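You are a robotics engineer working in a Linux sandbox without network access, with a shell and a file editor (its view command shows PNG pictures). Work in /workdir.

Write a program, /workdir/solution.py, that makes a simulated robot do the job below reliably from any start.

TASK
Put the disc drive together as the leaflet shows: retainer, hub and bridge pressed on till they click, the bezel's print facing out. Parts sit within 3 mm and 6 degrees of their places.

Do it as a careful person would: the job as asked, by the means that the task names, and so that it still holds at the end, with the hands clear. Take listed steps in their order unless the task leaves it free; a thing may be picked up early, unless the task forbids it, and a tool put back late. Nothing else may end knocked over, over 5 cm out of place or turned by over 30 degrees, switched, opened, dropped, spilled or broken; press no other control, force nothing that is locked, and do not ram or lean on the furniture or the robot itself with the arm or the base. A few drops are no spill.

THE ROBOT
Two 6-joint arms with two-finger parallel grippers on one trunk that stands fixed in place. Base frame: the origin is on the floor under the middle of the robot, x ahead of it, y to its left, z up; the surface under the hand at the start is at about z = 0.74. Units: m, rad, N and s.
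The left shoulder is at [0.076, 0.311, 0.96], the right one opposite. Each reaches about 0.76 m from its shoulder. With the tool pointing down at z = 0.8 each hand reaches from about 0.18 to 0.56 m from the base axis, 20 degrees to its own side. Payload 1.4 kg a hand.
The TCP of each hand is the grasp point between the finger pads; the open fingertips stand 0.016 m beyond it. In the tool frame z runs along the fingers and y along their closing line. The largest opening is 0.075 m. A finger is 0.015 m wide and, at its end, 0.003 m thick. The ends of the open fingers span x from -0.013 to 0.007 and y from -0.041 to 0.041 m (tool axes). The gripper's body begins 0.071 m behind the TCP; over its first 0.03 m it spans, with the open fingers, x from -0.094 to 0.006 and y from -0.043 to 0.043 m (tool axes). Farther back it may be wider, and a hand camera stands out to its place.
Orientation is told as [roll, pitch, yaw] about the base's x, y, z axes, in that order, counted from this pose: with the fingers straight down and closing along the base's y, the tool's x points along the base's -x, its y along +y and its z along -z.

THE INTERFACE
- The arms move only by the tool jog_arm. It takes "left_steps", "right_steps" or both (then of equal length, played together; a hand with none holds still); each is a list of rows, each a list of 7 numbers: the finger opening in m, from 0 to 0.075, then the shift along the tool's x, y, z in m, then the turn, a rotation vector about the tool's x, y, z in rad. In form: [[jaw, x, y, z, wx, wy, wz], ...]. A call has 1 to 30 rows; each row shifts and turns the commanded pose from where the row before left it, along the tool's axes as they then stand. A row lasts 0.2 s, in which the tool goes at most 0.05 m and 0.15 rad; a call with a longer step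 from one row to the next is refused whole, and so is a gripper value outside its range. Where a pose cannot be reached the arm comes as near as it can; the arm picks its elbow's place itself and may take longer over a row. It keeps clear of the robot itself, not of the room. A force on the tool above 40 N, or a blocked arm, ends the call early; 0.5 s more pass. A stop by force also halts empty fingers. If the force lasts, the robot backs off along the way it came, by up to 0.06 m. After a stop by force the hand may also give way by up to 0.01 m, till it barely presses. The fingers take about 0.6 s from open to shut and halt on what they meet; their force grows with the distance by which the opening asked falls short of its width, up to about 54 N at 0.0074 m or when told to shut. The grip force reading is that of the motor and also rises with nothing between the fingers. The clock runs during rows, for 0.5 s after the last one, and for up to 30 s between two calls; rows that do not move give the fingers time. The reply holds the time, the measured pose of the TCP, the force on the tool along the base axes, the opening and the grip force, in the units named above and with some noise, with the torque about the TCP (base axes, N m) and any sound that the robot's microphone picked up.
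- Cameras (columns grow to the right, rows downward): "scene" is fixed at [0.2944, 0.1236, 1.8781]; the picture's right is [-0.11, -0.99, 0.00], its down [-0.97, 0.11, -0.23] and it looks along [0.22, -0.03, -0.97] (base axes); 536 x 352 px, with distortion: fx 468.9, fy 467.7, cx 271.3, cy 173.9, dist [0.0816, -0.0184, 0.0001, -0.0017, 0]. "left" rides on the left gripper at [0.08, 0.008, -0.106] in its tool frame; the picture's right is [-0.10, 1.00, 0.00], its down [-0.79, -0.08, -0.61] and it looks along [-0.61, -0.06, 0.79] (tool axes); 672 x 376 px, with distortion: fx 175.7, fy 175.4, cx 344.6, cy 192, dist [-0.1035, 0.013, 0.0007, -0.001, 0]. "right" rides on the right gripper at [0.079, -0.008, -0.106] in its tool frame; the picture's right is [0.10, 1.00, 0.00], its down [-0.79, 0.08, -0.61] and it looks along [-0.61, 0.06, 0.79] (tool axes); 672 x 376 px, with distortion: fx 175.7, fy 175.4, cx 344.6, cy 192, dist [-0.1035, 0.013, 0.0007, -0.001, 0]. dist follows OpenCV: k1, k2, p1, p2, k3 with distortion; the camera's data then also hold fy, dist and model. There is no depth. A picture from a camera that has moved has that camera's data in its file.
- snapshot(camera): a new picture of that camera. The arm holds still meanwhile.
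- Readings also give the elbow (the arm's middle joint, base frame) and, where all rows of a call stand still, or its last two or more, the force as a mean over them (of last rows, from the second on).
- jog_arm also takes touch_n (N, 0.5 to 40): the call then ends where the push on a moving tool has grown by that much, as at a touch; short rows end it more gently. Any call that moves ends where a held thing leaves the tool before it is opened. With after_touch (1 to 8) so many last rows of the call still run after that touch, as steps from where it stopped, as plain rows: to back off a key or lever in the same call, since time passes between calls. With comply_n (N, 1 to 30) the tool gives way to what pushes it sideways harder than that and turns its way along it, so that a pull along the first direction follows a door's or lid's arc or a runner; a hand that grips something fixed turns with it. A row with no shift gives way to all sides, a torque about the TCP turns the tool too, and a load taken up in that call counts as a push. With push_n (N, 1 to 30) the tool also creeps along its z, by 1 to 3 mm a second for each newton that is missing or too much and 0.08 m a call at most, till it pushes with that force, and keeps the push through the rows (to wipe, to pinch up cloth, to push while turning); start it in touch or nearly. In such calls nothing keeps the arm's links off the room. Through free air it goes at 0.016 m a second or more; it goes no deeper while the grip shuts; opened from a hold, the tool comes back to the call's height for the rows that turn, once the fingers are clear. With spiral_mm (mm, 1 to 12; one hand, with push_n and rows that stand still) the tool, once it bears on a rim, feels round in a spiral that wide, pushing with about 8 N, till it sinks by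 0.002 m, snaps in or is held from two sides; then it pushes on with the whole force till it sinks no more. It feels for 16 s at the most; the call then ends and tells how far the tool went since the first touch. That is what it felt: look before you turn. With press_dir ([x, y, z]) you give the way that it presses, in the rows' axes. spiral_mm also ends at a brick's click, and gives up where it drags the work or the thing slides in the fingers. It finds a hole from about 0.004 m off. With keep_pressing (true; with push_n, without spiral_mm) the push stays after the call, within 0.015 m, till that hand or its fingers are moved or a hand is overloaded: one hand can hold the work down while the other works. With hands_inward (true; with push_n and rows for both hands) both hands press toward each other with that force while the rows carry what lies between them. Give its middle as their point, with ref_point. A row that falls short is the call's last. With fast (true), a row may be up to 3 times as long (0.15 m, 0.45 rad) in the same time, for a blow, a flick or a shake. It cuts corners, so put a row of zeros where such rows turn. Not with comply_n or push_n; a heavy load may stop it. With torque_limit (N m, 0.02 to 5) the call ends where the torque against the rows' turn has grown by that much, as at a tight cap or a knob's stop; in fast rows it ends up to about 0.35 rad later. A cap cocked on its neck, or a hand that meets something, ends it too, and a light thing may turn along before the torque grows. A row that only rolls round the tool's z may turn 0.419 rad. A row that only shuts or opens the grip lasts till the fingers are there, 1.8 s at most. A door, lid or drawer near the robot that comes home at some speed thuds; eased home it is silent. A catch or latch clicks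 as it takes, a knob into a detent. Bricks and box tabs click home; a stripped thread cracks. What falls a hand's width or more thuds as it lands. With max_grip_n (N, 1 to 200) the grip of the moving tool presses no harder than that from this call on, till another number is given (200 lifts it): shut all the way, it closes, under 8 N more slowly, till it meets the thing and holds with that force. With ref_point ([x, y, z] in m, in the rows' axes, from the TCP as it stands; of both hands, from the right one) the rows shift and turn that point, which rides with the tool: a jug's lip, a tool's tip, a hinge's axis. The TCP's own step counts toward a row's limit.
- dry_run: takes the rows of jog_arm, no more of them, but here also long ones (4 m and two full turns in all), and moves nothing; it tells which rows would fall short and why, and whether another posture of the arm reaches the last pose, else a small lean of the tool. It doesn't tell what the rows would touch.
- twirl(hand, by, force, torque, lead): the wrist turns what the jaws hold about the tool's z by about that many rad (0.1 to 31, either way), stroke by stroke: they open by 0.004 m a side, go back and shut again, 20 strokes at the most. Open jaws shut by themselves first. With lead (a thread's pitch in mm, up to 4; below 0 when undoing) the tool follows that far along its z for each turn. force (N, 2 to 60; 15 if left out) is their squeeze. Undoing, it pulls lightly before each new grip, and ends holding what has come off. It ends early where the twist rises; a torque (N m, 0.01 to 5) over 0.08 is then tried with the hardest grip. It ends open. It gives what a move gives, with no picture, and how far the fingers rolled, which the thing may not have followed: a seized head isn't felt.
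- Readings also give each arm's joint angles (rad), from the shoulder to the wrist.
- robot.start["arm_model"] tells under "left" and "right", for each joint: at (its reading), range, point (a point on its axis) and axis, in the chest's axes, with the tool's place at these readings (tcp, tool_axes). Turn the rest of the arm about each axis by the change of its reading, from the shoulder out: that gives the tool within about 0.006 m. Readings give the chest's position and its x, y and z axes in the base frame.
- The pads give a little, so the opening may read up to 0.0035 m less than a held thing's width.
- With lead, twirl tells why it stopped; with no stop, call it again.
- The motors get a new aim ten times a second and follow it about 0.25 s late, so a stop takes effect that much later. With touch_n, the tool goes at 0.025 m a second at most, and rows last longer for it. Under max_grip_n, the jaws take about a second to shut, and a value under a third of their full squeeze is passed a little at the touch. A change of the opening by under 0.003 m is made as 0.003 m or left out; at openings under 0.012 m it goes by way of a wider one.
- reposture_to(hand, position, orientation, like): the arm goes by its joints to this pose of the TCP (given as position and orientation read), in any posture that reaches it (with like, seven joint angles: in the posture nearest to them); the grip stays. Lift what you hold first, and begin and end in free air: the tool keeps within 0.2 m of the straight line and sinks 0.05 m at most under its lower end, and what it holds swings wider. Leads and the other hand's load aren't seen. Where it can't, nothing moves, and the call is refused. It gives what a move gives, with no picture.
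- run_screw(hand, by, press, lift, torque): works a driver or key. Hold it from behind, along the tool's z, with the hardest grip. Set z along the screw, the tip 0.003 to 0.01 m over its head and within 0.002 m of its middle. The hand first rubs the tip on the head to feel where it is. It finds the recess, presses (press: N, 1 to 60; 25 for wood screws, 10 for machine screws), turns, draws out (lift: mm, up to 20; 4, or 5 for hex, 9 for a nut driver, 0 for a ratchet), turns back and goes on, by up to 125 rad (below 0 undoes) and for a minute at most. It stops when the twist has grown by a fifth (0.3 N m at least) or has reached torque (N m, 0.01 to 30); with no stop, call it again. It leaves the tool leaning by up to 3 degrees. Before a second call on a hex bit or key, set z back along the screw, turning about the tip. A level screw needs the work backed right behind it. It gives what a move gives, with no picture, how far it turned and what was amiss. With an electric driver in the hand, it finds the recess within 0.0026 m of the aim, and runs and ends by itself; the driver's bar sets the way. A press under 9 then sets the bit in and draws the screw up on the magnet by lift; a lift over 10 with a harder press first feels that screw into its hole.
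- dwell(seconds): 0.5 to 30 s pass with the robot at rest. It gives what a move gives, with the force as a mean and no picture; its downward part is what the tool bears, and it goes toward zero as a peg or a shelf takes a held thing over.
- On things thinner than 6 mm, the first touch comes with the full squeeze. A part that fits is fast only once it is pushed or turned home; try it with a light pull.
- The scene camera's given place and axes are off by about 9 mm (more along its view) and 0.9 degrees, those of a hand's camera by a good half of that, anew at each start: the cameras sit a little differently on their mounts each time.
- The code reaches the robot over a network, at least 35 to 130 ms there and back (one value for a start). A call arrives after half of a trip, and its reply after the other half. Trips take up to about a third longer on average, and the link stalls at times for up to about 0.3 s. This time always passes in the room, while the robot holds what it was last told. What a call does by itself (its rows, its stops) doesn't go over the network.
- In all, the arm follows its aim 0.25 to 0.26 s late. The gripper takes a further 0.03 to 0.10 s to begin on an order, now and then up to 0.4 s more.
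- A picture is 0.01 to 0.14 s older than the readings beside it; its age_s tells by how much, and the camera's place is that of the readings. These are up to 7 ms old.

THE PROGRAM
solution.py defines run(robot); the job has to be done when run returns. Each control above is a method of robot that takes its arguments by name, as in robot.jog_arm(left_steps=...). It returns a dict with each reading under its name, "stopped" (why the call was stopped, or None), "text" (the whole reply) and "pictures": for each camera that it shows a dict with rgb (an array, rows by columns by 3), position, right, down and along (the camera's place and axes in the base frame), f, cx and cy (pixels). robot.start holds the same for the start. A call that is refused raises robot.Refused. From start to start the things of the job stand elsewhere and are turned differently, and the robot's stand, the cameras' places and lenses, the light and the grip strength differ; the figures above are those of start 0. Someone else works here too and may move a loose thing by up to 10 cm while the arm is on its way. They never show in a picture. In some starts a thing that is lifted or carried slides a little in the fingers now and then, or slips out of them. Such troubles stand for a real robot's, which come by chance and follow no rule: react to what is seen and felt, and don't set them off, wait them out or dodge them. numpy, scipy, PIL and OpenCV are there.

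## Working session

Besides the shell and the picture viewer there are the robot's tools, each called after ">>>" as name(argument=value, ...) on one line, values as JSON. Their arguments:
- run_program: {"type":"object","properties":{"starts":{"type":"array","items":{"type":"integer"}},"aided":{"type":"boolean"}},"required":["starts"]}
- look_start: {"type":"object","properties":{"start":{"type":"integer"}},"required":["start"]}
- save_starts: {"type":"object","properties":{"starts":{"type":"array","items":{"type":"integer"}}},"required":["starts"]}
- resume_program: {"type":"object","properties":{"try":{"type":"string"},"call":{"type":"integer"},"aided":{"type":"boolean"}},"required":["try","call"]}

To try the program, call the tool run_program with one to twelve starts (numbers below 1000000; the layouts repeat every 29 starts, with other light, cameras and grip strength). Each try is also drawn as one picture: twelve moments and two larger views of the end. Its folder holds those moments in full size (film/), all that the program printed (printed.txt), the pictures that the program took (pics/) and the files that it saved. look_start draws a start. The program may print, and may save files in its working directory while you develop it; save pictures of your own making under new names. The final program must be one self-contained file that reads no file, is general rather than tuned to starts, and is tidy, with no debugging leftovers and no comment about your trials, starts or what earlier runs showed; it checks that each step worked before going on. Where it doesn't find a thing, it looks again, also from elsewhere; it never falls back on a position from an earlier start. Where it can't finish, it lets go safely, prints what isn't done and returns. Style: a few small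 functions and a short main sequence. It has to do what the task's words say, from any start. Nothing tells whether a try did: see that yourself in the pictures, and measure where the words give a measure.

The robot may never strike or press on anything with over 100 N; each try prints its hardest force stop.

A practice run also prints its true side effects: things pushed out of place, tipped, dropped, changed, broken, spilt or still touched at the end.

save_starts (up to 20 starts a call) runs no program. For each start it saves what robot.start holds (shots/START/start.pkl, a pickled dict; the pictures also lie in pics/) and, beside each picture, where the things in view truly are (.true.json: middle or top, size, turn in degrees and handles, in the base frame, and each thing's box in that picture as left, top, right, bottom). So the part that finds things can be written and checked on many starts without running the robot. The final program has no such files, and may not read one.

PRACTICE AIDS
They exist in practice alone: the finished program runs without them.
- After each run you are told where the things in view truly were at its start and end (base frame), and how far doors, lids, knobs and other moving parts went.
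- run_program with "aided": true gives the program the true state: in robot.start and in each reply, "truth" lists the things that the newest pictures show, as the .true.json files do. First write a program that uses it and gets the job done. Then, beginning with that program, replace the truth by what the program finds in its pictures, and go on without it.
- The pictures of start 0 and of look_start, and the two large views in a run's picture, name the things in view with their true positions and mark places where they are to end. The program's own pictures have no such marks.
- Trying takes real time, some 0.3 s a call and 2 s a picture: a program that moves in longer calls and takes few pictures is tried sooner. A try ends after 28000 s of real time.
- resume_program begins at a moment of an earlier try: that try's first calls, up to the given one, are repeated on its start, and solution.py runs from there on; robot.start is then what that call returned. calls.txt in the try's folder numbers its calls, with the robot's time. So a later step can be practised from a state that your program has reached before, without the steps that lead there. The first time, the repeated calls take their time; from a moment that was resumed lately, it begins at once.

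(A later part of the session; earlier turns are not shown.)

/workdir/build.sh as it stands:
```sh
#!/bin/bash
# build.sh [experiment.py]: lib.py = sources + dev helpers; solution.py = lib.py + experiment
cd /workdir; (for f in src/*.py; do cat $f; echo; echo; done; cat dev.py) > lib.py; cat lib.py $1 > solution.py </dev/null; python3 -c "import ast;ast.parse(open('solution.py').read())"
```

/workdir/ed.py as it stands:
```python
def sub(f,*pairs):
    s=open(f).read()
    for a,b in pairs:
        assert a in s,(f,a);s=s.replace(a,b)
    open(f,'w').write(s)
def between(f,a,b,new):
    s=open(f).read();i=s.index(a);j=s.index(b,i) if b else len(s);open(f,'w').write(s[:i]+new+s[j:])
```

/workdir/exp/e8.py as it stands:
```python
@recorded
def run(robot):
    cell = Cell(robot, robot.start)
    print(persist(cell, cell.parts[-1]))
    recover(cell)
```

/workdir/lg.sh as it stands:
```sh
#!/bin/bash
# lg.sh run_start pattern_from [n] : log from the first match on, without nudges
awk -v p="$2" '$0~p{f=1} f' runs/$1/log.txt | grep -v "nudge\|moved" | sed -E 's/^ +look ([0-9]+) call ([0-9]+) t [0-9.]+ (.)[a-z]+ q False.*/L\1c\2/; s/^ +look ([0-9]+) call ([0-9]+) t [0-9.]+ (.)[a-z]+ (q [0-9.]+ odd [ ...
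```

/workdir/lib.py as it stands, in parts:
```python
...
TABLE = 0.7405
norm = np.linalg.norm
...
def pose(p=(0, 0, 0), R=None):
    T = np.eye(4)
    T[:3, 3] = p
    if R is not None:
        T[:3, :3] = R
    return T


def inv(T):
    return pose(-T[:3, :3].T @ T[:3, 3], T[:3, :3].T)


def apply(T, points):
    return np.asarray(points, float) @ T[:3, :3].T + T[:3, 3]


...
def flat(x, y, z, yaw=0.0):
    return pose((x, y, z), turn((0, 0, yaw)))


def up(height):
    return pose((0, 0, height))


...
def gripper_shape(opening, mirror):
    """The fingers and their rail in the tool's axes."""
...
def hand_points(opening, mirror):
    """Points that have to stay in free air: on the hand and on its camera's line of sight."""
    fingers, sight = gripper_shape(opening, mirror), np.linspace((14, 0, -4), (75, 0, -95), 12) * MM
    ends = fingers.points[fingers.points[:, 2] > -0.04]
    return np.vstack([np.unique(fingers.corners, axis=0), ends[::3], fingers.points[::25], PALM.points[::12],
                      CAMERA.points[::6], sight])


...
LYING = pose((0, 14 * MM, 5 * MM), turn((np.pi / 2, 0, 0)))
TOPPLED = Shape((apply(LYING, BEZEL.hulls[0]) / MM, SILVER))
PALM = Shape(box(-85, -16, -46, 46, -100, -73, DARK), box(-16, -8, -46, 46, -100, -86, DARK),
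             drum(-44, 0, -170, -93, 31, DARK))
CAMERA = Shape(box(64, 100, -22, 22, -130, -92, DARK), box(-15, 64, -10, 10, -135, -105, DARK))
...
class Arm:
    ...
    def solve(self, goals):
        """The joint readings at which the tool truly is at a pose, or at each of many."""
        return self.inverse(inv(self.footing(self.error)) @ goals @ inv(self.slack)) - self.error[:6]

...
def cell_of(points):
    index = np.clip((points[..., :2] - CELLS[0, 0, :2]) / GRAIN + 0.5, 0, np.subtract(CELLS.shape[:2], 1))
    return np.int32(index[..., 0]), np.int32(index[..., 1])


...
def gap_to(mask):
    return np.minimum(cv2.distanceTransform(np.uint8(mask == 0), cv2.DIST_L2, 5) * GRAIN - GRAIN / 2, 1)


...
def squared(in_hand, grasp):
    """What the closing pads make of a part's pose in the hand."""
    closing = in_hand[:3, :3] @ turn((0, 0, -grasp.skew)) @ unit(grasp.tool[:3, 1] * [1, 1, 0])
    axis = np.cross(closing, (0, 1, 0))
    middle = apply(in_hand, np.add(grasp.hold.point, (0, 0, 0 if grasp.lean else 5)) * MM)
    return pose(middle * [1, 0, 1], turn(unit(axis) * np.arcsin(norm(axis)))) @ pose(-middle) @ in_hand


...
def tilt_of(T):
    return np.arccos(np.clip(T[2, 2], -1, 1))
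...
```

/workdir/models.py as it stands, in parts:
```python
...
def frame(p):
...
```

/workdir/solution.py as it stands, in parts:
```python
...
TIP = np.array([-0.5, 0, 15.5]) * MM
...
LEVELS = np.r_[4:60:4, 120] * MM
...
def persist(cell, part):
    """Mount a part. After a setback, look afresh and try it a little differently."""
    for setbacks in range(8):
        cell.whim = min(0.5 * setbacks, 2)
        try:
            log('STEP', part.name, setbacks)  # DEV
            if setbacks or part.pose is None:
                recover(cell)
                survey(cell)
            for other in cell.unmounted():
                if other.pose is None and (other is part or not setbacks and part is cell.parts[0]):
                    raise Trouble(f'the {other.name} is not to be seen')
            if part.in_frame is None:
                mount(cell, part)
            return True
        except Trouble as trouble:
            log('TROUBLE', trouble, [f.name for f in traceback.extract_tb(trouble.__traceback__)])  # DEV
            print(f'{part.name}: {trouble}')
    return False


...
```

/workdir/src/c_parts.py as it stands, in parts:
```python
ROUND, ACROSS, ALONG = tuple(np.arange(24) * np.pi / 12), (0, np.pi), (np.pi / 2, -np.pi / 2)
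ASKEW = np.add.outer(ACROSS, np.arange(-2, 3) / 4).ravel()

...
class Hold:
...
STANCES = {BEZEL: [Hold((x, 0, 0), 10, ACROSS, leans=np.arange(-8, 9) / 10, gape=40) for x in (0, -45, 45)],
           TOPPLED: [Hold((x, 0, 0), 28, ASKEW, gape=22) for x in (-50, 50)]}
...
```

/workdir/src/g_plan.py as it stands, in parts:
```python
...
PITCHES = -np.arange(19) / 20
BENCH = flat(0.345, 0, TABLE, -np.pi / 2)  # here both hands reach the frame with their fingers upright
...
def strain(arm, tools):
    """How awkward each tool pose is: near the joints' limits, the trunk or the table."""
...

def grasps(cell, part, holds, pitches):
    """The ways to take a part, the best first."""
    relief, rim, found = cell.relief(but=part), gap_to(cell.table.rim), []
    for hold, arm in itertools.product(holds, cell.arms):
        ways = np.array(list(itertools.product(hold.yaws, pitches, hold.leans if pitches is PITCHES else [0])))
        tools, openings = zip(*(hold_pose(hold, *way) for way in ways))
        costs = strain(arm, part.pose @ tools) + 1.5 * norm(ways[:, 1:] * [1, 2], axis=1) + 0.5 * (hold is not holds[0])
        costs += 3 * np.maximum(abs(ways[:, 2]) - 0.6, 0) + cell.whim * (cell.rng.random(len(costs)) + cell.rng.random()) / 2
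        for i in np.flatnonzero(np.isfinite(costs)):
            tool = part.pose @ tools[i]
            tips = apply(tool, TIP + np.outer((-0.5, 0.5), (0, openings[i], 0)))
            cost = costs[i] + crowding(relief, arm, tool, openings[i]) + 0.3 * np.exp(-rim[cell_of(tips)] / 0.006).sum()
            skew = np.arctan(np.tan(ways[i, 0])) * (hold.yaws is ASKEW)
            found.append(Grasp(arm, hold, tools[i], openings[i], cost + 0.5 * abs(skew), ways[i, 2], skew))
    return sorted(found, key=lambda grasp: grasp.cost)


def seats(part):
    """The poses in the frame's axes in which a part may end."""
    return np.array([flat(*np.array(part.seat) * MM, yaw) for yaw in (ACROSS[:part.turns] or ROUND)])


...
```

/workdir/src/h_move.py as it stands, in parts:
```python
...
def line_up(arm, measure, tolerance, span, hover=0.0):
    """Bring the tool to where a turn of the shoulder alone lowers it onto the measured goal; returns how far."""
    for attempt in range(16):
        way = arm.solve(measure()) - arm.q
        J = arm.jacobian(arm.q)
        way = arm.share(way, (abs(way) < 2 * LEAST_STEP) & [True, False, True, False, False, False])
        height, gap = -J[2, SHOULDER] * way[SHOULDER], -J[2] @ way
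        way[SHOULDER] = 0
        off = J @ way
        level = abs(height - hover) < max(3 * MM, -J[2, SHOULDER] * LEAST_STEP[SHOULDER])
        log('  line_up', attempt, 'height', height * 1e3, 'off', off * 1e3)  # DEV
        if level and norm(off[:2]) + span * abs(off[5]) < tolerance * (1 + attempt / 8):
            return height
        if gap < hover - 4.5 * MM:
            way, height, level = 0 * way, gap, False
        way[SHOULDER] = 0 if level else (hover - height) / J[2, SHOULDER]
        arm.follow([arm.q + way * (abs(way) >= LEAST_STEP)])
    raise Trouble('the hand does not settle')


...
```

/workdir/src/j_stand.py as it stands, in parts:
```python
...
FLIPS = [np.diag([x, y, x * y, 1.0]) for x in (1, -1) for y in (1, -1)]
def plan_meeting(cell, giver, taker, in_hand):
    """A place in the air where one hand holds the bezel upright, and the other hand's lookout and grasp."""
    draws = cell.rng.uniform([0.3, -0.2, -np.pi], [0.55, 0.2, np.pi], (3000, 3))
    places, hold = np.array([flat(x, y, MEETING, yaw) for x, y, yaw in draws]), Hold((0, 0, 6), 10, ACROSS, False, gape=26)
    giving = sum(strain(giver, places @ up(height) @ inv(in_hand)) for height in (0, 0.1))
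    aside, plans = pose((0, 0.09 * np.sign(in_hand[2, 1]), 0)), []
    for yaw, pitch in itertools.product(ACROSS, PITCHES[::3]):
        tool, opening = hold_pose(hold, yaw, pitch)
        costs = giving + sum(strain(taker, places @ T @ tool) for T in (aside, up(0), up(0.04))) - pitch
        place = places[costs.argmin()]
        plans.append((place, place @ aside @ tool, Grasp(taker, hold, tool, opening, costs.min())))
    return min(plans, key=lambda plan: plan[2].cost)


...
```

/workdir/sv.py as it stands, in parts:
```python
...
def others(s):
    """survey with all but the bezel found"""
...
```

View /workdir/runs/029_start82/film.png

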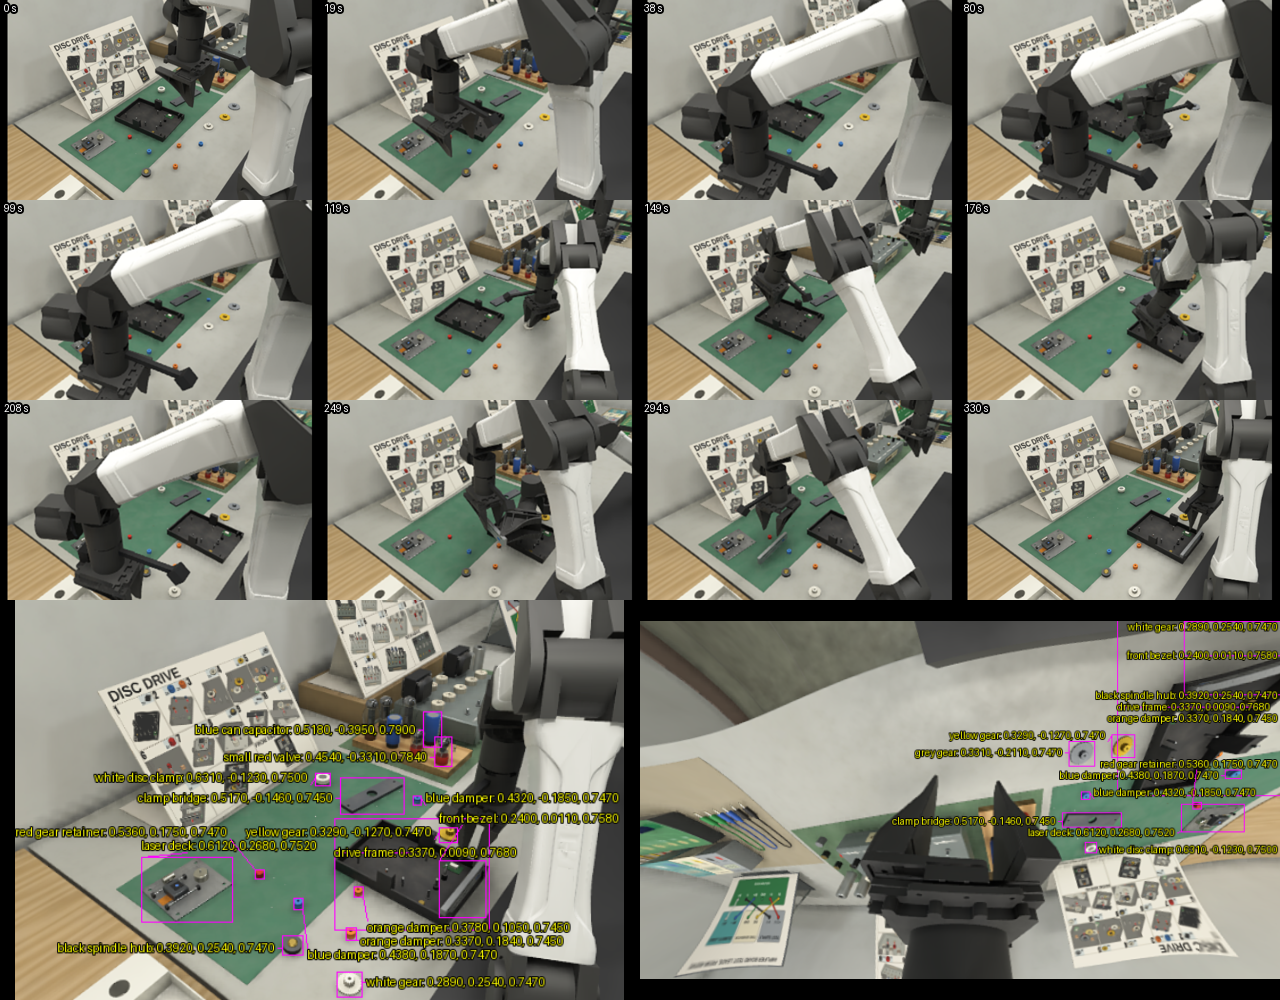

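```bash
cd /workdir && python3 - <<'E'
import ed
ed.sub('src/c_parts.py',("np.arange(-2, 3) / 4","(0, -0.45, 0.45)"))
ed.sub('src/g_plan.py',("cost + 0.5 * abs(skew)","cost + abs(skew)"))
ed.sub('src/h_move.py',("if level and norm(off[:2]) + span * abs(off[5]) < tolerance","if level and max(norm(off[:2]) + span * abs(off[5]), abs(off[2]) / 2) < tolerance"))
ed.sub('src/j_stand.py',("giving = sum(strain(giver, places @ up(height) @ inv(in_hand)) for height in (0, 0.1))",
"giving = sum(strain(giver, places @ up(a) @ inv(in_hand) @ up(-b)) for a, b in ((0, 0), (0.1, 0), (0, 0.07)))"),
("Hold((0, 0, 6)","Hold((0, 0, 3)"))
E
./build.sh exp/e8.py && cat > t.py <<'E'
from sv import *
for s in 82,111:
    c,V,t=others(s);p=c.parts[-1];p.shape,p.holds=TOPPLED,STANCES[TOPPLED];p.pose=flat(*t['centre'][:2],TABLE,np.radians(t['yaw']))
    for o in c.parts[:-1]:o.in_frame=seats(o)[0]
    c.frame.pose=BENCH
    G=grasps(c,p,p.holds,PITCHES)
    deep=gap_to(1-c.table.taken)
    for g in G[:8]:
        P=apply(p.pose@g.tool,np.r_[gripper_shape(g.opening,-1).skin,PALM.skin,CAMERA.skin])
        d=[np.maximum(norm(P[:,:2]-xy,axis=1)-r,P[:,2]-top).min()*1e3 for xy,r,top in(((.646,-.331),.022,.861),((.582,-.331),.0175,.835))]
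        H=apply(p.pose@g.tool,hand_points(g.opening,-1));H=H[H[:,2]<TABLE+.12]
        ih=squared(inv(g.tool),g)@LYING
        m=[plan_meeting(c,g.arm,c.arms[0],ih@f)[2].cost for f in FLIPS] if g is G[0] else []
        print(g.arm.side,g.hold.point,np.array([np.pi-tilt_of(g.tool),g.skew,g.cost]),g.arm.solve(p.pose@g.tool)[2].round(2),np.array(d),(deep[cell_of(H)].max()*1e3).round(),np.array(m))
E
python3 t.py
```

```text
right (50, 0, 0) [ 0.85 -0.45  9.9 ] 0.79 [ 5.14 39.63] 15.0 [0.88 1.09 1.09 0.94]
right (50, 0, 0) [ 0.9  -0.45 10.07] 0.91 [ 5.04 38.3 ] 16.0 []
right (50, 0, 0) [ 0.8   0.   11.21] 0.83 [-14.8    9.14] 31.0 []
right (50, 0, 0) [ 0.85  0.   11.61] 0.96 [-14.88   9.14] 31.0 []
right (-50, 0, 0) [ 0.75 -0.45 11.93] 1.51 [15.53 -8.83] 31.0 []
right (-50, 0, 0) [ 0.8  -0.45 11.98] 1.57 [22.01 -8.68] 30.0 []
right (-50, 0, 0) [ 0.7  -0.45 12.04] 1.44 [ 9.09 -9.66] 34.0 []
right (-50, 0, 0) [ 0.65 -0.45 12.08] 1.36 [ 4.13 -9.73] 37.0 []
right (50, 0, 0) [ 0.85 -0.45 10.8 ] 0.79 [ 5.14 39.63] 17.0 [0.89 1.08 1.09 0.94]
right (50, 0, 0) [ 0.9  -0.45 10.95] 0.91 [ 5.04 38.3 ] 19.0 []
right (50, 0, 0) [ 0.8  0.  11.8] 0.84 [-14.8    9.14] 31.0 []
right (-50, 0, 0) [ 0.75 -0.45 12.07] 1.51 [15.53 -8.83] 34.0 []
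right (-50, 0, 0) [ 0.7  -0.45 12.12] 1.44 [ 9.09 -9.66] 35.0 []
right (-50, 0, 0) [ 0.8  -0.45 12.12] 1.58 [22.01 -8.68] 31.0 []
right (-50, 0, 0) [ 0.65 -0.45 12.17] 1.37 [ 4.13 -9.73] 37.0 []
right (-50, 0, 0) [ 0.6  -0.45 12.24] 1.28 [-1.21 -9.73] 39.0 []
```

```bash
cd /workdir && python3 - <<'E'
import ed
ed.sub('src/g_plan.py',
("""def grasps(cell, part, holds, pitches):
    \"\"\"The ways to take a part, the best first.\"\"\"
    relief, rim, found = cell.relief(but=part), gap_to(cell.table.rim), []
""","""def grasps(cell, part, holds, pitches):
    \"\"\"The ways to take a part, the best first.\"\"\"
    relief, rim, foreign, found = cell.relief(but=part), gap_to(cell.table.rim), gap_to(1 - cell.table.taken), []
"""),
("""            tips = apply(tool, TIP + np.outer((-0.5, 0.5), (0, openings[i], 0)))
""","""            tips = apply(tool, TIP + np.outer((-0.5, 0.5), (0, openings[i], 0)))
            hand = apply(tool, hand_points(openings[i], arm.mirror))
"""),
("""            skew = np.arctan(""","""            cost += 150 * foreign[cell_of(hand[hand[:, 2] < TABLE + LEVELS[-1]])].max(initial=0)
            skew = np.arctan("""))
E
./build.sh exp/e8.py && python3 t.py | cut -c1-70 && sed -i 's/for setbacks in range(8)/for setbacks in range(5)/' solution.py
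```

```text
right (50, 0, 0) [ 0.85 -0.45 12.15] 0.79 [ 5.14 39.63] 15.0 [0.88 1.0
right (50, 0, 0) [ 0.9  -0.45 12.5 ] 0.91 [ 5.04 38.3 ] 16.0 []
right (50, 0, 0) [ 0.8  -0.45 15.4 ] 0.62 [ 5.08 41.33] 17.0 []
right (50, 0, 0) [ 0.8   0.   15.86] 0.83 [-14.8    9.14] 31.0 []
right (50, 0, 0) [ 0.85  0.   16.26] 0.96 [-14.88   9.14] 31.0 []
right (-50, 0, 0) [ 0.9  -0.45 16.26] 1.68 [26.04 -7.18] 25.0 []
right (-50, 0, 0) [ 0.85 -0.45 16.4 ] 1.63 [25.37 -7.63] 27.0 []
right (-50, 0, 0) [ 0.8  -0.45 16.51] 1.57 [22.01 -8.68] 30.0 []
right (50, 0, 0) [ 0.85 -0.45 13.35] 0.79 [ 5.14 39.63] 17.0 [0.89 1.0
right (50, 0, 0) [ 0.9  -0.45 13.8 ] 0.91 [ 5.04 38.3 ] 19.0 []
right (50, 0, 0) [ 0.8  -0.45 15.99] 0.63 [ 5.08 41.33] 17.0 []
right (50, 0, 0) [ 0.8   0.   16.39] 0.84 [-14.8    9.14] 31.0 []
right (-50, 0, 0) [ 0.9  -0.45 16.52] 1.69 [26.04 -7.18] 26.0 []
right (-50, 0, 0) [ 0.85 -0.45 16.75] 1.63 [25.37 -7.63] 29.0 []
right (-50, 0, 0) [ 0.8  -0.45 16.83] 1.58 [22.01 -8.68] 31.0 []
right (50, 0, 0) [ 0.85  0.   16.95] 0.97 [-14.88   9.14] 31.0 []
```

>>> run_program(starts=[24,53,82,111,140,169], aided=true)

```text
start 24: the program ran to its end; ended at 675 s after 547 calls; force stops 0; side effects: none; picture: runs/030_start24/film.png
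truly, at the start (base frame, m): drive frame middle [0.545, 0.057, 0.768], turned -85.0 degrees; orange damper middle [0.378, 0.105, 0.745], turned -105.0 degrees; orange damper middle [0.337, 0.184, 0.745], turned -177.0 degrees; blue damper middle [0.438, 0.187, 0.747], turned -164.0 degrees; blue damper middle [0.325, 0.055, 0.745], turned -28.0 degrees; white gear middle [0.351, -0.042, 0.747], turned 57.0 degrees; yellow gear middle [0.329, -0.127, 0.747], turned 139.0 degrees; grey gear middle [0.331, -0.211, 0.747], turned -9.0 degrees; laser deck middle [0.612, 0.268, 0.752], turned -5.0 degrees; white disc clamp middle [0.631, -0.123, 0.75], turned 82.0 degrees; front bezel middle [0.657, -0.277, 0.746], turned 4.0 degrees; red gear retainer middle [0.536, 0.175, 0.747], turned 46.0 degrees; black spindle hub middle [0.392, 0.254, 0.747], turned -44.0 degrees; clamp bridge middle [0.517, -0.146, 0.745], turned -101.0 degrees; small red valve middle [0.454, -0.331, 0.784], turned -82.0 degrees; small red valve middle [0.518, -0.331, 0.784], turned -102.0 degrees
truly, at the end (base frame, m): drive frame middle [0.34, 0.003, 0.768], turned -91.0 degrees; orange damper middle [0.378, 0.105, 0.745], turned -105.0 degrees; orange damper middle [0.337, 0.184, 0.745], turned -177.0 degrees; blue damper middle [0.438, 0.187, 0.747], turned -164.0 degrees; blue damper middle [0.351, 0.145, 0.745], turned -42.0 degrees; white gear middle [0.299, 0.252, 0.747], turned 109.0 degrees; yellow gear middle [0.329, -0.127, 0.747], turned 139.0 degrees; grey gear middle [0.331, -0.211, 0.747], turned -9.0 degrees; laser deck middle [0.612, 0.268, 0.752], turned -5.0 degrees; white disc clamp middle [0.631, -0.123, 0.75], turned 82.0 degrees; front bezel middle [0.49, 0.211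, 0.755], turned 78.0 degrees; red gear retainer middle [0.536, 0.175, 0.747], turned 46.0 degrees; black spindle hub middle [0.392, 0.254, 0.747], turned -44.0 degrees; clamp bridge middle [0.517, -0.146, 0.745], turned -101.0 degrees; small red valve middle [0.454, -0.331, 0.784], turned -82.0 degrees; blue can capacitor middle [0.518, -0.395, 0.79], turned -72.0 degrees
bezel: the blue damper is not where it was
bezel: the bezel is not where it was
bezel: the bezel is not where it was
bezel: the hand does not settle
bezel: out of reach
False

start 53: the program ran to its end; ended at 813 s after 644 calls; force stops 0; side effects: none; picture: runs/030_start53/film.png
truly, at the start (base frame, m): drive frame middle [0.545, 0.057, 0.768], turned -85.0 degrees; orange damper middle [0.378, 0.105, 0.745], turned -105.0 degrees; orange damper middle [0.337, 0.184, 0.745], turned -177.0 degrees; blue damper middle [0.438, 0.187, 0.747], turned -164.0 degrees; blue damper middle [0.325, 0.054, 0.745], turned -28.0 degrees; white gear middle [0.351, -0.042, 0.747], turned 57.0 degrees; yellow gear middle [0.328, -0.127, 0.747], turned 139.0 degrees; grey gear middle [0.331, -0.211, 0.747], turned -9.0 degrees; laser deck middle [0.612, 0.267, 0.752], turned -5.0 degrees; white disc clamp middle [0.631, -0.123, 0.75], turned 82.0 degrees; front bezel middle [0.657, -0.277, 0.746], turned 4.0 degrees; red gear retainer middle [0.536, 0.174, 0.747], turned 46.0 degrees; black spindle hub middle [0.392, 0.254, 0.747], turned -44.0 degrees; clamp bridge middle [0.517, -0.146, 0.745], turned -101.0 degrees; small red valve middle [0.454, -0.331, 0.784], turned -82.0 degrees; blue can capacitor middle [0.518, -0.395, 0.79], turned -72.0 degrees
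truly, at the end (base frame, m): drive frame middle [0.339, 0.004, 0.768], turned -91.0 degrees; orange damper middle [0.378, 0.105, 0.745], turned -105.0 degrees; orange damper middle [0.337, 0.184, 0.745], turned -177.0 degrees; blue damper middle [0.438, 0.187, 0.747], turned -164.0 degrees; blue damper middle [0.438, -0.145, 0.747], turned 13.0 degrees; white gear middle [0.291, 0.26, 0.747], turned 171.0 degrees; yellow gear middle [0.328, -0.127, 0.747], turned 139.0 degrees; grey gear middle [0.331, -0.211, 0.747], turned -9.0 degrees; laser deck middle [0.612, 0.267, 0.752], turned -5.0 degrees; white disc clamp middle [0.631, -0.123, 0.75], turned 82.0 degrees; front bezel middle [0.242, 0.006, 0.758], turned -91.0 degrees; red gear retainer middle [0.536, 0.174, 0.747], turned 46.0 degrees; black spindle hub middle [0.392, 0.254, 0.747], turned -44.0 degrees; clamp bridge middle [0.517, -0.146, 0.745], turned -101.0 degrees; small red valve middle [0.454, -0.331, 0.784], turned -82.0 degrees; blue can capacitor middle [0.518, -0.395, 0.79], turned -72.0 degrees
bezel: the bezel is not where it was
bezel: stopped in row 7 (right hand): the held thing left the tool; the commanded pose is now the measured one
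bezel: the print on the bezel is not to be seen
bezel: the bezel does not go home
True

start 82: the program ran to its end; ended at 405 s after 350 calls; force stops 0; side effects: none; picture: runs/030_start82/film.png
truly, at the start (base frame, m): drive frame middle [0.545, 0.057, 0.768], turned -85.0 degrees; orange damper middle [0.378, 0.105, 0.745], turned -105.0 degrees; orange damper middle [0.337, 0.184, 0.745], turned -177.0 degrees; blue damper middle [0.438, 0.187, 0.747], turned -164.0 degrees; blue damper middle [0.325, 0.055, 0.745], turned -28.0 degrees; white gear middle [0.351, -0.042, 0.747], turned 57.0 degrees; yellow gear middle [0.329, -0.127, 0.747], turned 139.0 degrees; grey gear middle [0.331, -0.211, 0.747], turned -9.0 degrees; laser deck middle [0.612, 0.268, 0.752], turned -5.0 degrees; white disc clamp middle [0.631, -0.123, 0.75], turned 82.0 degrees; front bezel middle [0.657, -0.277, 0.746], turned 4.0 degrees; red gear retainer middle [0.536, 0.175, 0.747], turned 46.0 degrees; black spindle hub middle [0.392, 0.254, 0.747], turned -44.0 degrees; clamp bridge middle [0.517, -0.146, 0.745], turned -101.0 degrees; small red valve middle [0.454, -0.331, 0.784], turned -82.0 degrees; blue can capacitor middle [0.518, -0.395, 0.79], turned -72.0 degrees
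truly, at the end (base frame, m): drive frame middle [0.337, 0.009, 0.768], turned -91.0 degrees; orange damper middle [0.378, 0.105, 0.745], turned -105.0 degrees; orange damper middle [0.337, 0.184, 0.745], turned -177.0 degrees; blue damper middle [0.438, 0.187, 0.747], turned -164.0 degrees; blue damper middle [0.432, -0.186, 0.747], turned -72.0 degrees; white gear middle [0.289, 0.256, 0.747], turned 168.0 degrees; yellow gear middle [0.329, -0.127, 0.747], turned 139.0 degrees; grey gear middle [0.331, -0.211, 0.747], turned -9.0 degrees; laser deck middle [0.612, 0.268, 0.752], turned -5.0 degrees; white disc clamp middle [0.631, -0.123, 0.75], turned 82.0 degrees; front bezel middle [0.24, 0.011, 0.758], turned -91.0 degrees; red gear retainer middle [0.536, 0.175, 0.747], turned 46.0 degrees; black spindle hub middle [0.392, 0.254, 0.747], turned -44.0 degrees; clamp bridge middle [0.517, -0.146, 0.745], turned -101.0 degrees; small red valve middle [0.454, -0.331, 0.784], turned -82.0 degrees; blue can capacitor middle [0.518, -0.395, 0.79], turned -72.0 degrees
bezel: out of reach
True

start 111: the program ran to its end; ended at 404 s after 330 calls; force stops 0; side effects: none; picture: runs/030_start111/film.png
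truly, at the start (base frame, m): drive frame middle [0.545, 0.057, 0.768], turned -85.0 degrees; orange damper middle [0.378, 0.105, 0.745], turned -105.0 degrees; orange damper middle [0.337, 0.184, 0.745], turned -177.0 degrees; blue damper middle [0.438, 0.187, 0.747], turned -164.0 degrees; blue damper middle [0.325, 0.055, 0.745], turned -28.0 degrees; white gear middle [0.351, -0.042, 0.747], turned 57.0 degrees; yellow gear middle [0.329, -0.127, 0.747], turned 139.0 degrees; grey gear middle [0.331, -0.211, 0.747], turned -9.0 degrees; laser deck middle [0.612, 0.268, 0.752], turned -5.0 degrees; white disc clamp middle [0.631, -0.123, 0.75], turned 82.0 degrees; front bezel middle [0.657, -0.277, 0.746], turned 4.0 degrees; red gear retainer middle [0.536, 0.175, 0.747], turned 46.0 degrees; black spindle hub middle [0.392, 0.254, 0.747], turned -44.0 degrees; clamp bridge middle [0.517, -0.146, 0.745], turned -101.0 degrees; small red valve middle [0.454, -0.331, 0.784], turned -82.0 degrees; blue can capacitor middle [0.518, -0.395, 0.79], turned -72.0 degrees
truly, at the end (base frame, m): drive frame middle [0.34, 0.005, 0.768], turned -91.0 degrees; orange damper middle [0.378, 0.105, 0.745], turned -105.0 degrees; orange damper middle [0.337, 0.184, 0.745], turned -177.0 degrees; blue damper middle [0.438, 0.187, 0.747], turned -164.0 degrees; blue damper middle [0.436, -0.147, 0.747], turned 10.0 degrees; white gear middle [0.297, 0.253, 0.747], turned 100.0 degrees; yellow gear middle [0.329, -0.127, 0.747], turned 139.0 degrees; grey gear middle [0.331, -0.211, 0.747], turned -9.0 degrees; laser deck middle [0.612, 0.268, 0.752], turned -5.0 degrees; white disc clamp middle [0.631, -0.123, 0.75], turned 82.0 degrees; front bezel middle [0.243, 0.007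, 0.758], turned -91.0 degrees; red gear retainer middle [0.536, 0.175, 0.747], turned 46.0 degrees; black spindle hub middle [0.392, 0.254, 0.747], turned -44.0 degrees; clamp bridge middle [0.517, -0.146, 0.745], turned -101.0 degrees; small red valve middle [0.454, -0.331, 0.784], turned -82.0 degrees; blue can capacitor middle [0.518, -0.395, 0.79], turned -72.0 degrees
bezel: out of reach
True

start 140: the program ran to its end; ended at 822 s after 744 calls; force stops 0; side effects: none; picture: runs/030_start140/film.png
truly, at the start (base frame, m): drive frame middle [0.545, 0.057, 0.768], turned -85.0 degrees; orange damper middle [0.378, 0.105, 0.745], turned -105.0 degrees; orange damper middle [0.337, 0.184, 0.745], turned -177.0 degrees; blue damper middle [0.438, 0.187, 0.747], turned -164.0 degrees; blue damper middle [0.325, 0.055, 0.745], turned -28.0 degrees; white gear middle [0.351, -0.042, 0.747], turned 57.0 degrees; yellow gear middle [0.329, -0.127, 0.747], turned 139.0 degrees; grey gear middle [0.331, -0.211, 0.747], turned -9.0 degrees; laser deck middle [0.612, 0.268, 0.752], turned -5.0 degrees; white disc clamp middle [0.631, -0.123, 0.75], turned 82.0 degrees; front bezel middle [0.657, -0.277, 0.746], turned 4.0 degrees; red gear retainer middle [0.536, 0.175, 0.747], turned 46.0 degrees; black spindle hub middle [0.392, 0.254, 0.747], turned -44.0 degrees; clamp bridge middle [0.517, -0.146, 0.745], turned -101.0 degrees; small red valve middle [0.454, -0.331, 0.784], turned -82.0 degrees; small red valve middle [0.518, -0.331, 0.784], turned -102.0 degrees
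truly, at the end (base frame, m): drive frame middle [0.338, 0.006, 0.768], turned -91.0 degrees; orange damper middle [0.378, 0.105, 0.745], turned -105.0 degrees; orange damper middle [0.337, 0.184, 0.745], turned -177.0 degrees; blue damper middle [0.438, 0.187, 0.747], turned -164.0 degrees; blue damper middle [0.43, -0.186, 0.747], turned -73.0 degrees; white gear middle [0.293, 0.26, 0.747], turned 170.0 degrees; yellow gear middle [0.329, -0.127, 0.747], turned 139.0 degrees; grey gear middle [0.331, -0.211, 0.747], turned -9.0 degrees; laser deck middle [0.612, 0.268, 0.752], turned -5.0 degrees; white disc clamp middle [0.631, -0.123, 0.75], turned 82.0 degrees; front bezel middle [0.241, 0.008, 0.758], turned -91.0 degrees; red gear retainer middle [0.536, 0.175, 0.747], turned 46.0 degrees; black spindle hub middle [0.392, 0.254, 0.747], turned -44.0 degrees; clamp bridge middle [0.517, -0.146, 0.745], turned -101.0 degrees; small red valve middle [0.454, -0.331, 0.784], turned -82.0 degrees; blue can capacitor middle [0.518, -0.395, 0.79], turned -72.0 degrees
bezel: the bezel is not where it was
bezel: the bezel does not go on
bezel: the print on the bezel is not to be seen
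True

start 169: the program ran to its end; ended at 504 s after 404 calls; force stops 0; side effects: none; picture: runs/030_start169/film.png
truly, at the start (base frame, m): drive frame middle [0.545, 0.057, 0.768], turned -85.0 degrees; orange damper middle [0.378, 0.105, 0.745], turned -105.0 degrees; orange damper middle [0.337, 0.184, 0.745], turned -177.0 degrees; blue damper middle [0.438, 0.187, 0.747], turned -164.0 degrees; blue damper middle [0.325, 0.055, 0.745], turned -28.0 degrees; white gear middle [0.351, -0.042, 0.747], turned 57.0 degrees; yellow gear middle [0.329, -0.127, 0.747], turned 139.0 degrees; grey gear middle [0.331, -0.211, 0.747], turned -9.0 degrees; laser deck middle [0.612, 0.268, 0.752], turned -5.0 degrees; white disc clamp middle [0.631, -0.123, 0.75], turned 82.0 degrees; front bezel middle [0.657, -0.277, 0.746], turned 4.0 degrees; red gear retainer middle [0.536, 0.175, 0.747], turned 46.0 degrees; black spindle hub middle [0.392, 0.254, 0.747], turned -44.0 degrees; clamp bridge middle [0.517, -0.146, 0.745], turned -101.0 degrees; white caddy middle [0.36, 0.495, 0.756], turned -90.0 degrees; small red valve middle [0.454, -0.331, 0.784], turned -82.0 degrees
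truly, at the end (base frame, m): drive frame middle [0.343, 0.005, 0.768], turned -91.0 degrees; orange damper middle [0.378, 0.105, 0.745], turned -105.0 degrees; orange damper middle [0.337, 0.184, 0.745], turned -177.0 degrees; blue damper middle [0.438, 0.187, 0.747], turned -164.0 degrees; blue damper middle [0.431, -0.186, 0.747], turned -72.0 degrees; white gear middle [0.31, 0.259, 0.747], turned 38.0 degrees; yellow gear middle [0.329, -0.127, 0.747], turned 139.0 degrees; grey gear middle [0.331, -0.211, 0.747], turned -9.0 degrees; laser deck middle [0.612, 0.268, 0.752], turned -5.0 degrees; white disc clamp middle [0.631, -0.123, 0.75], turned 82.0 degrees; front bezel middle [0.247, 0.008, 0.758], turned -91.0 degrees; red gear retainer middle [0.536, 0.175, 0.747], turned 46.0 degrees; black spindle hub middle [0.392, 0.254, 0.747], turned -44.0 degrees; clamp bridge middle [0.517, -0.146, 0.745], turned -101.0 degrees; small red valve middle [0.454, -0.331, 0.784], turned -82.0 degrees; blue can capacitor middle [0.518, -0.395, 0.79], turned -72.0 degrees
bezel: the bezel is not where it was
bezel: out of reach
True
```

```bash
cd /workdir && for s in 24 53 82 111 140 169; do echo "== $s"; ./lg.sh 030_start$s 'SHIFT bezel' 900 150 | grep -E "SHIFT bezel|PRESENT|gripped|TROUBLE|hold|SLID|PUT|PART" | sed 's/\[(np.*//' | awk '/hold/{if(h++>0)next} !/hold/{h=0} 1' | head -22; done
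```

```text
== 24
SHIFT bezel right (50, 0, 0) tilt 0.9 lean 0.0 -0.4 cost 11.137 6.131 elbow 0.849 [ 0.6 -0.2]
TROUBLE the bezel is not where it was ['persist', 'mount', 'shift', 'take', 'reach_for', 'line_up', '<lambda>', 'sight']
SHIFT bezel right (50, 0, 0) tilt 0.8 lean 0.0 -0.4 cost 13.337 3.664 elbow 0.734 [ 0.6 -0.2]
TROUBLE the bezel is not where it was ['persist', 'mount', 'shift', 'take', 'reach_for', 'line_up', '<lambda>', 'sight']
SHIFT bezel right (50, 0, 0) tilt 0.8 lean 0.0 -0.4 cost 11.508 5.135 elbow 0.725 [ 0.6 -0.2]
 gripped 27.0 28 at [ 35.7 -0. -19.2] [ 1.7 -0.4 1.0]
L93c352L94c353PRESENT 0.886 [0.3 0.1] 2.6 0.608 [ 9.7 -2.7 -2.8 90.9 -37.4 -24.4] [ 1.7 0. -0.3 -1.1] 
TROUBLE the hand does not settle ['persist', 'mount', 'shift', 'stand_up', 'take', 'reach_for', 'line_up']
 PUT 3.766 [ 0.4 -0.0]
L113c422 hold 0.187 [-2.4 0.4 -0.4 -9.1 -0.2 0.7] hole [0. 0.] err [12.4 -4.1 8.9] true-seat [ 42.3 250.8 160. ] tilt 91
SHIFT bezel right (50, 0, 0) tilt 0.6 lean 0.0 0.0 cost 2.037 1.7 elbow 1.237 [ 0.5 -0.0]
 gripped 26.7 28 at [ 46.2 0. -14.1] [0.5 0.3 1.1]
L133c506L134c507PRESENT 0.7 [0.3 0.1] 2.955 0.498 [ 0.8 -3.9 1.0 48.1 -32.8 9.2] [ 2.1 0. -0.3 -5.3] 
 gripped 9.6 10 at [-1.7 -0. 16.6] [ 0.1 0.3 -0.0]
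TROUBLE out of reach ['persist', 'mount', 'shift', 'stand_up', 'glide']
 PUT 1.038 [0.4 0.2]
L140c539 hold 0.2 [ -0.3 -0.3 -0.0 7.5 -15.2 5.9] hole [0. 0.] err [ 0.4 -0.2 4. ] true-seat [-211.6 245.3 72. ] tilt 1
== 53
SHIFT bezel right (50, 0, 0) tilt 0.8 lean 0.0 -0.4 cost 11.082 5.2 elbow 0.744 [ 0.6 -0.2]
TROUBLE the bezel is not where it was ['persist', 'mount', 'shift', 'take', 'reach_for', 'line_up', '<lambda>', 'sight']
SHIFT bezel right (50, 0, 0) tilt 0.8 lean 0.0 -0.4 cost 11.697 5.062 elbow 0.742 [ 0.6 -0.2]
 gripped 27.0 28 at [ 36.7 -0. -19.4] [1.3 0.7 2.1]
TROUBLE stopped in row 7 (right hand): the held thing left the tool; the commanded pose is now the measured one ['persist', 'mount', 'shift', 'stand_u
SHIFT bezel right (50, 0, 0) tilt 0.7 lean 0.0 -0.0 cost 2.722 1.496 elbow 1.171 [ 0.6 -0.2]
 gripped 27.0 28 at [-32.4 -0. 47.3] [ 0.5 -0.0 1.0]
L89c350L90c351PRESENT 1.146 [0.3 0.1] -2.351 0.589 [ -6.2 18.8 -16.2 34.4 4.6 -2.5] [-0.6 0. -0.3 -0.0] 
TROUBLE the print on the bezel is not to be seen ['persist', 'mount', 'shift', 'stand_up', 'present']
 PUT 2.002 [0.5 0.0]
L91c358 hold 0.407 [-1.8 0.9 -0.1 -2.1 3.4 -9.0] hole [0. 0.] err [1.3 1. 8. ] true-seat [-69.2 281.8 63. ] tilt 90
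SHIFT bezel left (50, 0, 0) tilt 0.0 lean 0.0 -0.4 cost 2.096 1.224 elbow 0.826 [0.5 0.0]
 gripped 27.0 28 at [-52.0 0. 15.0] [-0.0 0.0 0.9]
L109c440L110c441PRESENT 0.9 [ 0.4 -0.1] 0.3 0.579 [-1.8 -0.1 -0.0 63.0 29.4 17.0] [ 0.6 0. -1. -0.1] 
 gripped 9.5 10 at [ 1.8 -0. 18.8] [-0.0 0.1 -0. ]
 PUT 1.875 [0.3 0.1]
L115c476 hold 0.3 [ 1.0 -0.0 -0.1 16.6 -21.7 -3.4] hole [0. 0.] err [-1.5 1. 1.6] true-seat [-128.3 53.8 73. ] tilt 1
PART bezel 0.945 left 0.05
 gripped 9.2 10 at [-0.8 0. 15.9] [0.5 1.3 0.3 ]
L122c513 q 0.583 odd 11 hold 0.306 [ -0.8 -0.1 0.0 -23.9 10.4 -0.2] hole [0. 0.] err [-0.8 0.9 3.5] true-seat [-0.3 2. 73. ] tilt 1
TROUBLE the bezel does not go home ['persist', 'mount', 'seat_part', 'push_home']
 PUT 0.695 [0.2 0.1]
== 82
SHIFT bezel right (50, 0, 0) tilt 0.8 lean 0.0 -0.4 cost 10.977 5.3 elbow 0.761 [ 0.6 -0.2]
 gripped 26.8 28 at [ 39.2 -0. -22.1] [0.5 0.2 1.2 ]
L52c219L53c220PRESENT 0.765 [0.3 0.2 ] 2.787 0.605 [-3.0 2.8 -4.4 58.0 14.4 21. ] [ 1.8 0. -0.4 -2.2] 
 gripped 9.4 10 at [-1.9 -0. 18.9] [-0.4 -1.2 -0.0]
TROUBLE out of reach ['persist', 'mount', 'shift', 'stand_up', 'glide']
 PUT 1.268 [0.4 0.2]
L59c252 hold 0.243 [-2.0 -0.3 0.1 11.2 15.1 0.1] hole [0. 0.] err [-6.2 -5.1 8.1] true-seat [-224. 239. 65.] tilt 2
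PART bezel 0.538 left 0.0
 gripped 9.1 10 at [-3.3 0. 15.7] [ 0.6 -0.1 0.3]
L75c320 q 0.684 odd 2 hold 0.379 [ -2.1 -0.3 -0.2 -13.5 27.0 -5.2] hole [0. 0.] err [ 1.2 0.7 -1.6] true-seat [-5. -2. 76.] tilt 0
== 111
SHIFT bezel right (50, 0, 0) tilt 0.8 lean 0.0 -0.4 cost 11.791 4.507 elbow 0.733 [ 0.6 -0.2]
 gripped 27.0 28 at [ 40.1 -0. -24.8] [-1.3 -2.8 0.0]
L47c204L48c205PRESENT 0.799 [0.3 0.2 ] 2.787 0.541 [ 8.1 -1.3 2.5 117.9 -22.6 10.6] [ 1.4 0. -0.2 -0.8] 
 gripped 9.7 10 at [-1.6 0. 18.0] [ 0.1 0.3 -0. ]
TROUBLE out of reach ['persist', 'mount', 'shift', 'stand_up', 'glide']
 PUT 1.1 [0.4 0.2]
L54c237 hold 0.251 [-3.2 -0.7 -0.0 0.0 52.5 13.1] hole [0. 0.] err [-3.1 -2.3 9.5] true-seat [-233.4 230.9 63. ] tilt 0
PART bezel 0.535 left 0.0
 gripped 9.4 10 at [-2.3 -0. 15.5] [-1.9 0.0 -0.0]
L71c306 q 0.499 odd 6 hold 0.303 [ -1.9 -0.4 -0.0 -41.5 21.6 6.6] hole [0. 0.] err [ 0.3 0.6 -0.6] true-seat [-3.3 -0.1 73. ] tilt 0
== 140
SHIFT bezel right (50, 0, 0) tilt 0.8 lean 0.0 -0.4 cost 11.1 4.437 elbow 0.777 [ 0.6 -0.2]
 gripped 26.9 28 at [ 36.5 -0. -19.2] [ 0.7 -0.4 0.2]
L48c207L49c208PRESENT 0.784 [0.3 0.2 ] 2.787 0.635 [ 14.5 3.2 -2.0 25.3 -16.2 20.4] [ 2.5 0. -0.5 -1.6] 
TROUBLE the bezel is not where it was ['persist', 'mount', 'shift', 'stand_up', 'take', 'reach_for', 'line_up', 'sight']
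 PUT 3.252 [0.4 0.0]
L64c263 hold 0.225 [-1.4 0.4 0.5 -6.6 10.4 -0.5] hole [0. 0.] err [10.5 2.7 10.3] true-seat [-89.5 240.5 184. ] tilt 86
PART bezel 2.237 left 0.05
 gripped 27.2 28 at [-51.1 0. 17.8] [-1.8 0.4 -0.1]
L80c331 q 0.673 odd 15 hold 0.269 [ -0.7 -1.9 -0.0 2.5 -0.8 -36.7] hole [0. 0.] err [-0.3 0.8 8. ] true-seat [-4.3 -2.1 66. ] tilt 90
TROUBLE the bezel does not go on ['persist', 'mount', 'seat_part']
 PUT 1.135 [0.5 0.1]
L129c482 hold 0.249 [ 0.1 0.3 -0.0 2.0 2.9 4.3] hole [0. 0.] err [-0.1 1.5 7.7] true-seat [-108.9 260.1 69. ] tilt 90
SHIFT bezel left (-50, 0, 0) tilt 0.4 lean 0.0 -0.0 cost 0.906 1.698 elbow 1.097 [0.5 0.1]
 gripped 27.0 28 at [52.0 -0. -3.5] [1.0 0.0 1.1]
L145c556L146c557PRESENT 0.919 [ 0.4 -0.1] 0.159 0.673 [ 3.1 14.8 -19.4 33.2 10.9 -2.7] [-0.3 0. -0.7 -1.0] 
TROUBLE the print on the bezel is not to be seen ['persist', 'mount', 'shift', 'stand_up', 'present']
 PUT 1.131 [0.4 0.2]
L147c568 hold 0.235 [ 2.2 -0.0 -1.6 -42.6 35.7 16.2] hole [0. 0.] err [-0. 1.4 6.6] true-seat [-215.4 235.3 185. ] tilt 85
SHIFT bezel left (-50, 0, 0) tilt 0.0 lean 0.0 -0.0 cost 1.366 1.777 elbow 1.266 [0.4 0.2]
 gripped 27.0 28 at [49.5 -0. 16.2] [-1.0 -1.0 0.8]
L163c642L164c643PRESENT 1.169 [ 0.4 -0.1] -0.153 0.6 [-1.3 1.2 -7.0 29.1 3.8 -8.6] [ 0.6 0. 0.1 -2.3] 
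 gripped 9.1 10 at [ 5.3 -0. 19.3] [ 0.0 -0.2 0.0]
== 169
SHIFT bezel right (50, 0, 0) tilt 0.8 lean 0.0 -0.4 cost 12.371 4.199 elbow 0.724 [ 0.6 -0.2]
TROUBLE the bezel is not where it was ['persist', 'mount', 'shift', 'take', 'reach_for', 'line_up', '<lambda>', 'sight']
SHIFT bezel right (50, 0, 0) tilt 0.8 lean 0.0 -0.4 cost 10.142 2.306 elbow 0.763 [ 0.6 -0.2]
 gripped 26.9 28 at [ 40.8 -0. -25.1] [ 0.4 -0.3 1.2]
L66c267L67c268PRESENT 0.899 [0.3 0.1] 2.702 0.558 [ 9.1 -1.2 -0.1 73.2 2.6 16.4] [ 2.1 0. -0.4 -1.4] 
 gripped 9.4 10 at [-1.7 -0. 18.3] [0.5 0.0 0.6]
TROUBLE out of reach ['persist', 'mount', 'shift', 'stand_up', 'glide']
 PUT 0.975 [0.4 0.2]
L74c303 hold 0.239 [-2.7 -0.4 -0.1 10.0 50.2 14.7] hole [0. 0.] err [-1.9 1. 6.3] true-seat [-228.5 241. 64. ] tilt 2
PART bezel 0.829 left 0.0
 gripped 9.4 10 at [-1.1 -0. 15.6] [-0.6 0.1 0.4]
L90c369 q 0.563 odd 7 hold 0.319 [ -1.7 0.3 -0.5 16.1 -20.4 -11.7] hole [0. 0.] err [-0.1 0.9 0.9] true-seat [-1.3 1. 73. ] tilt 4
```

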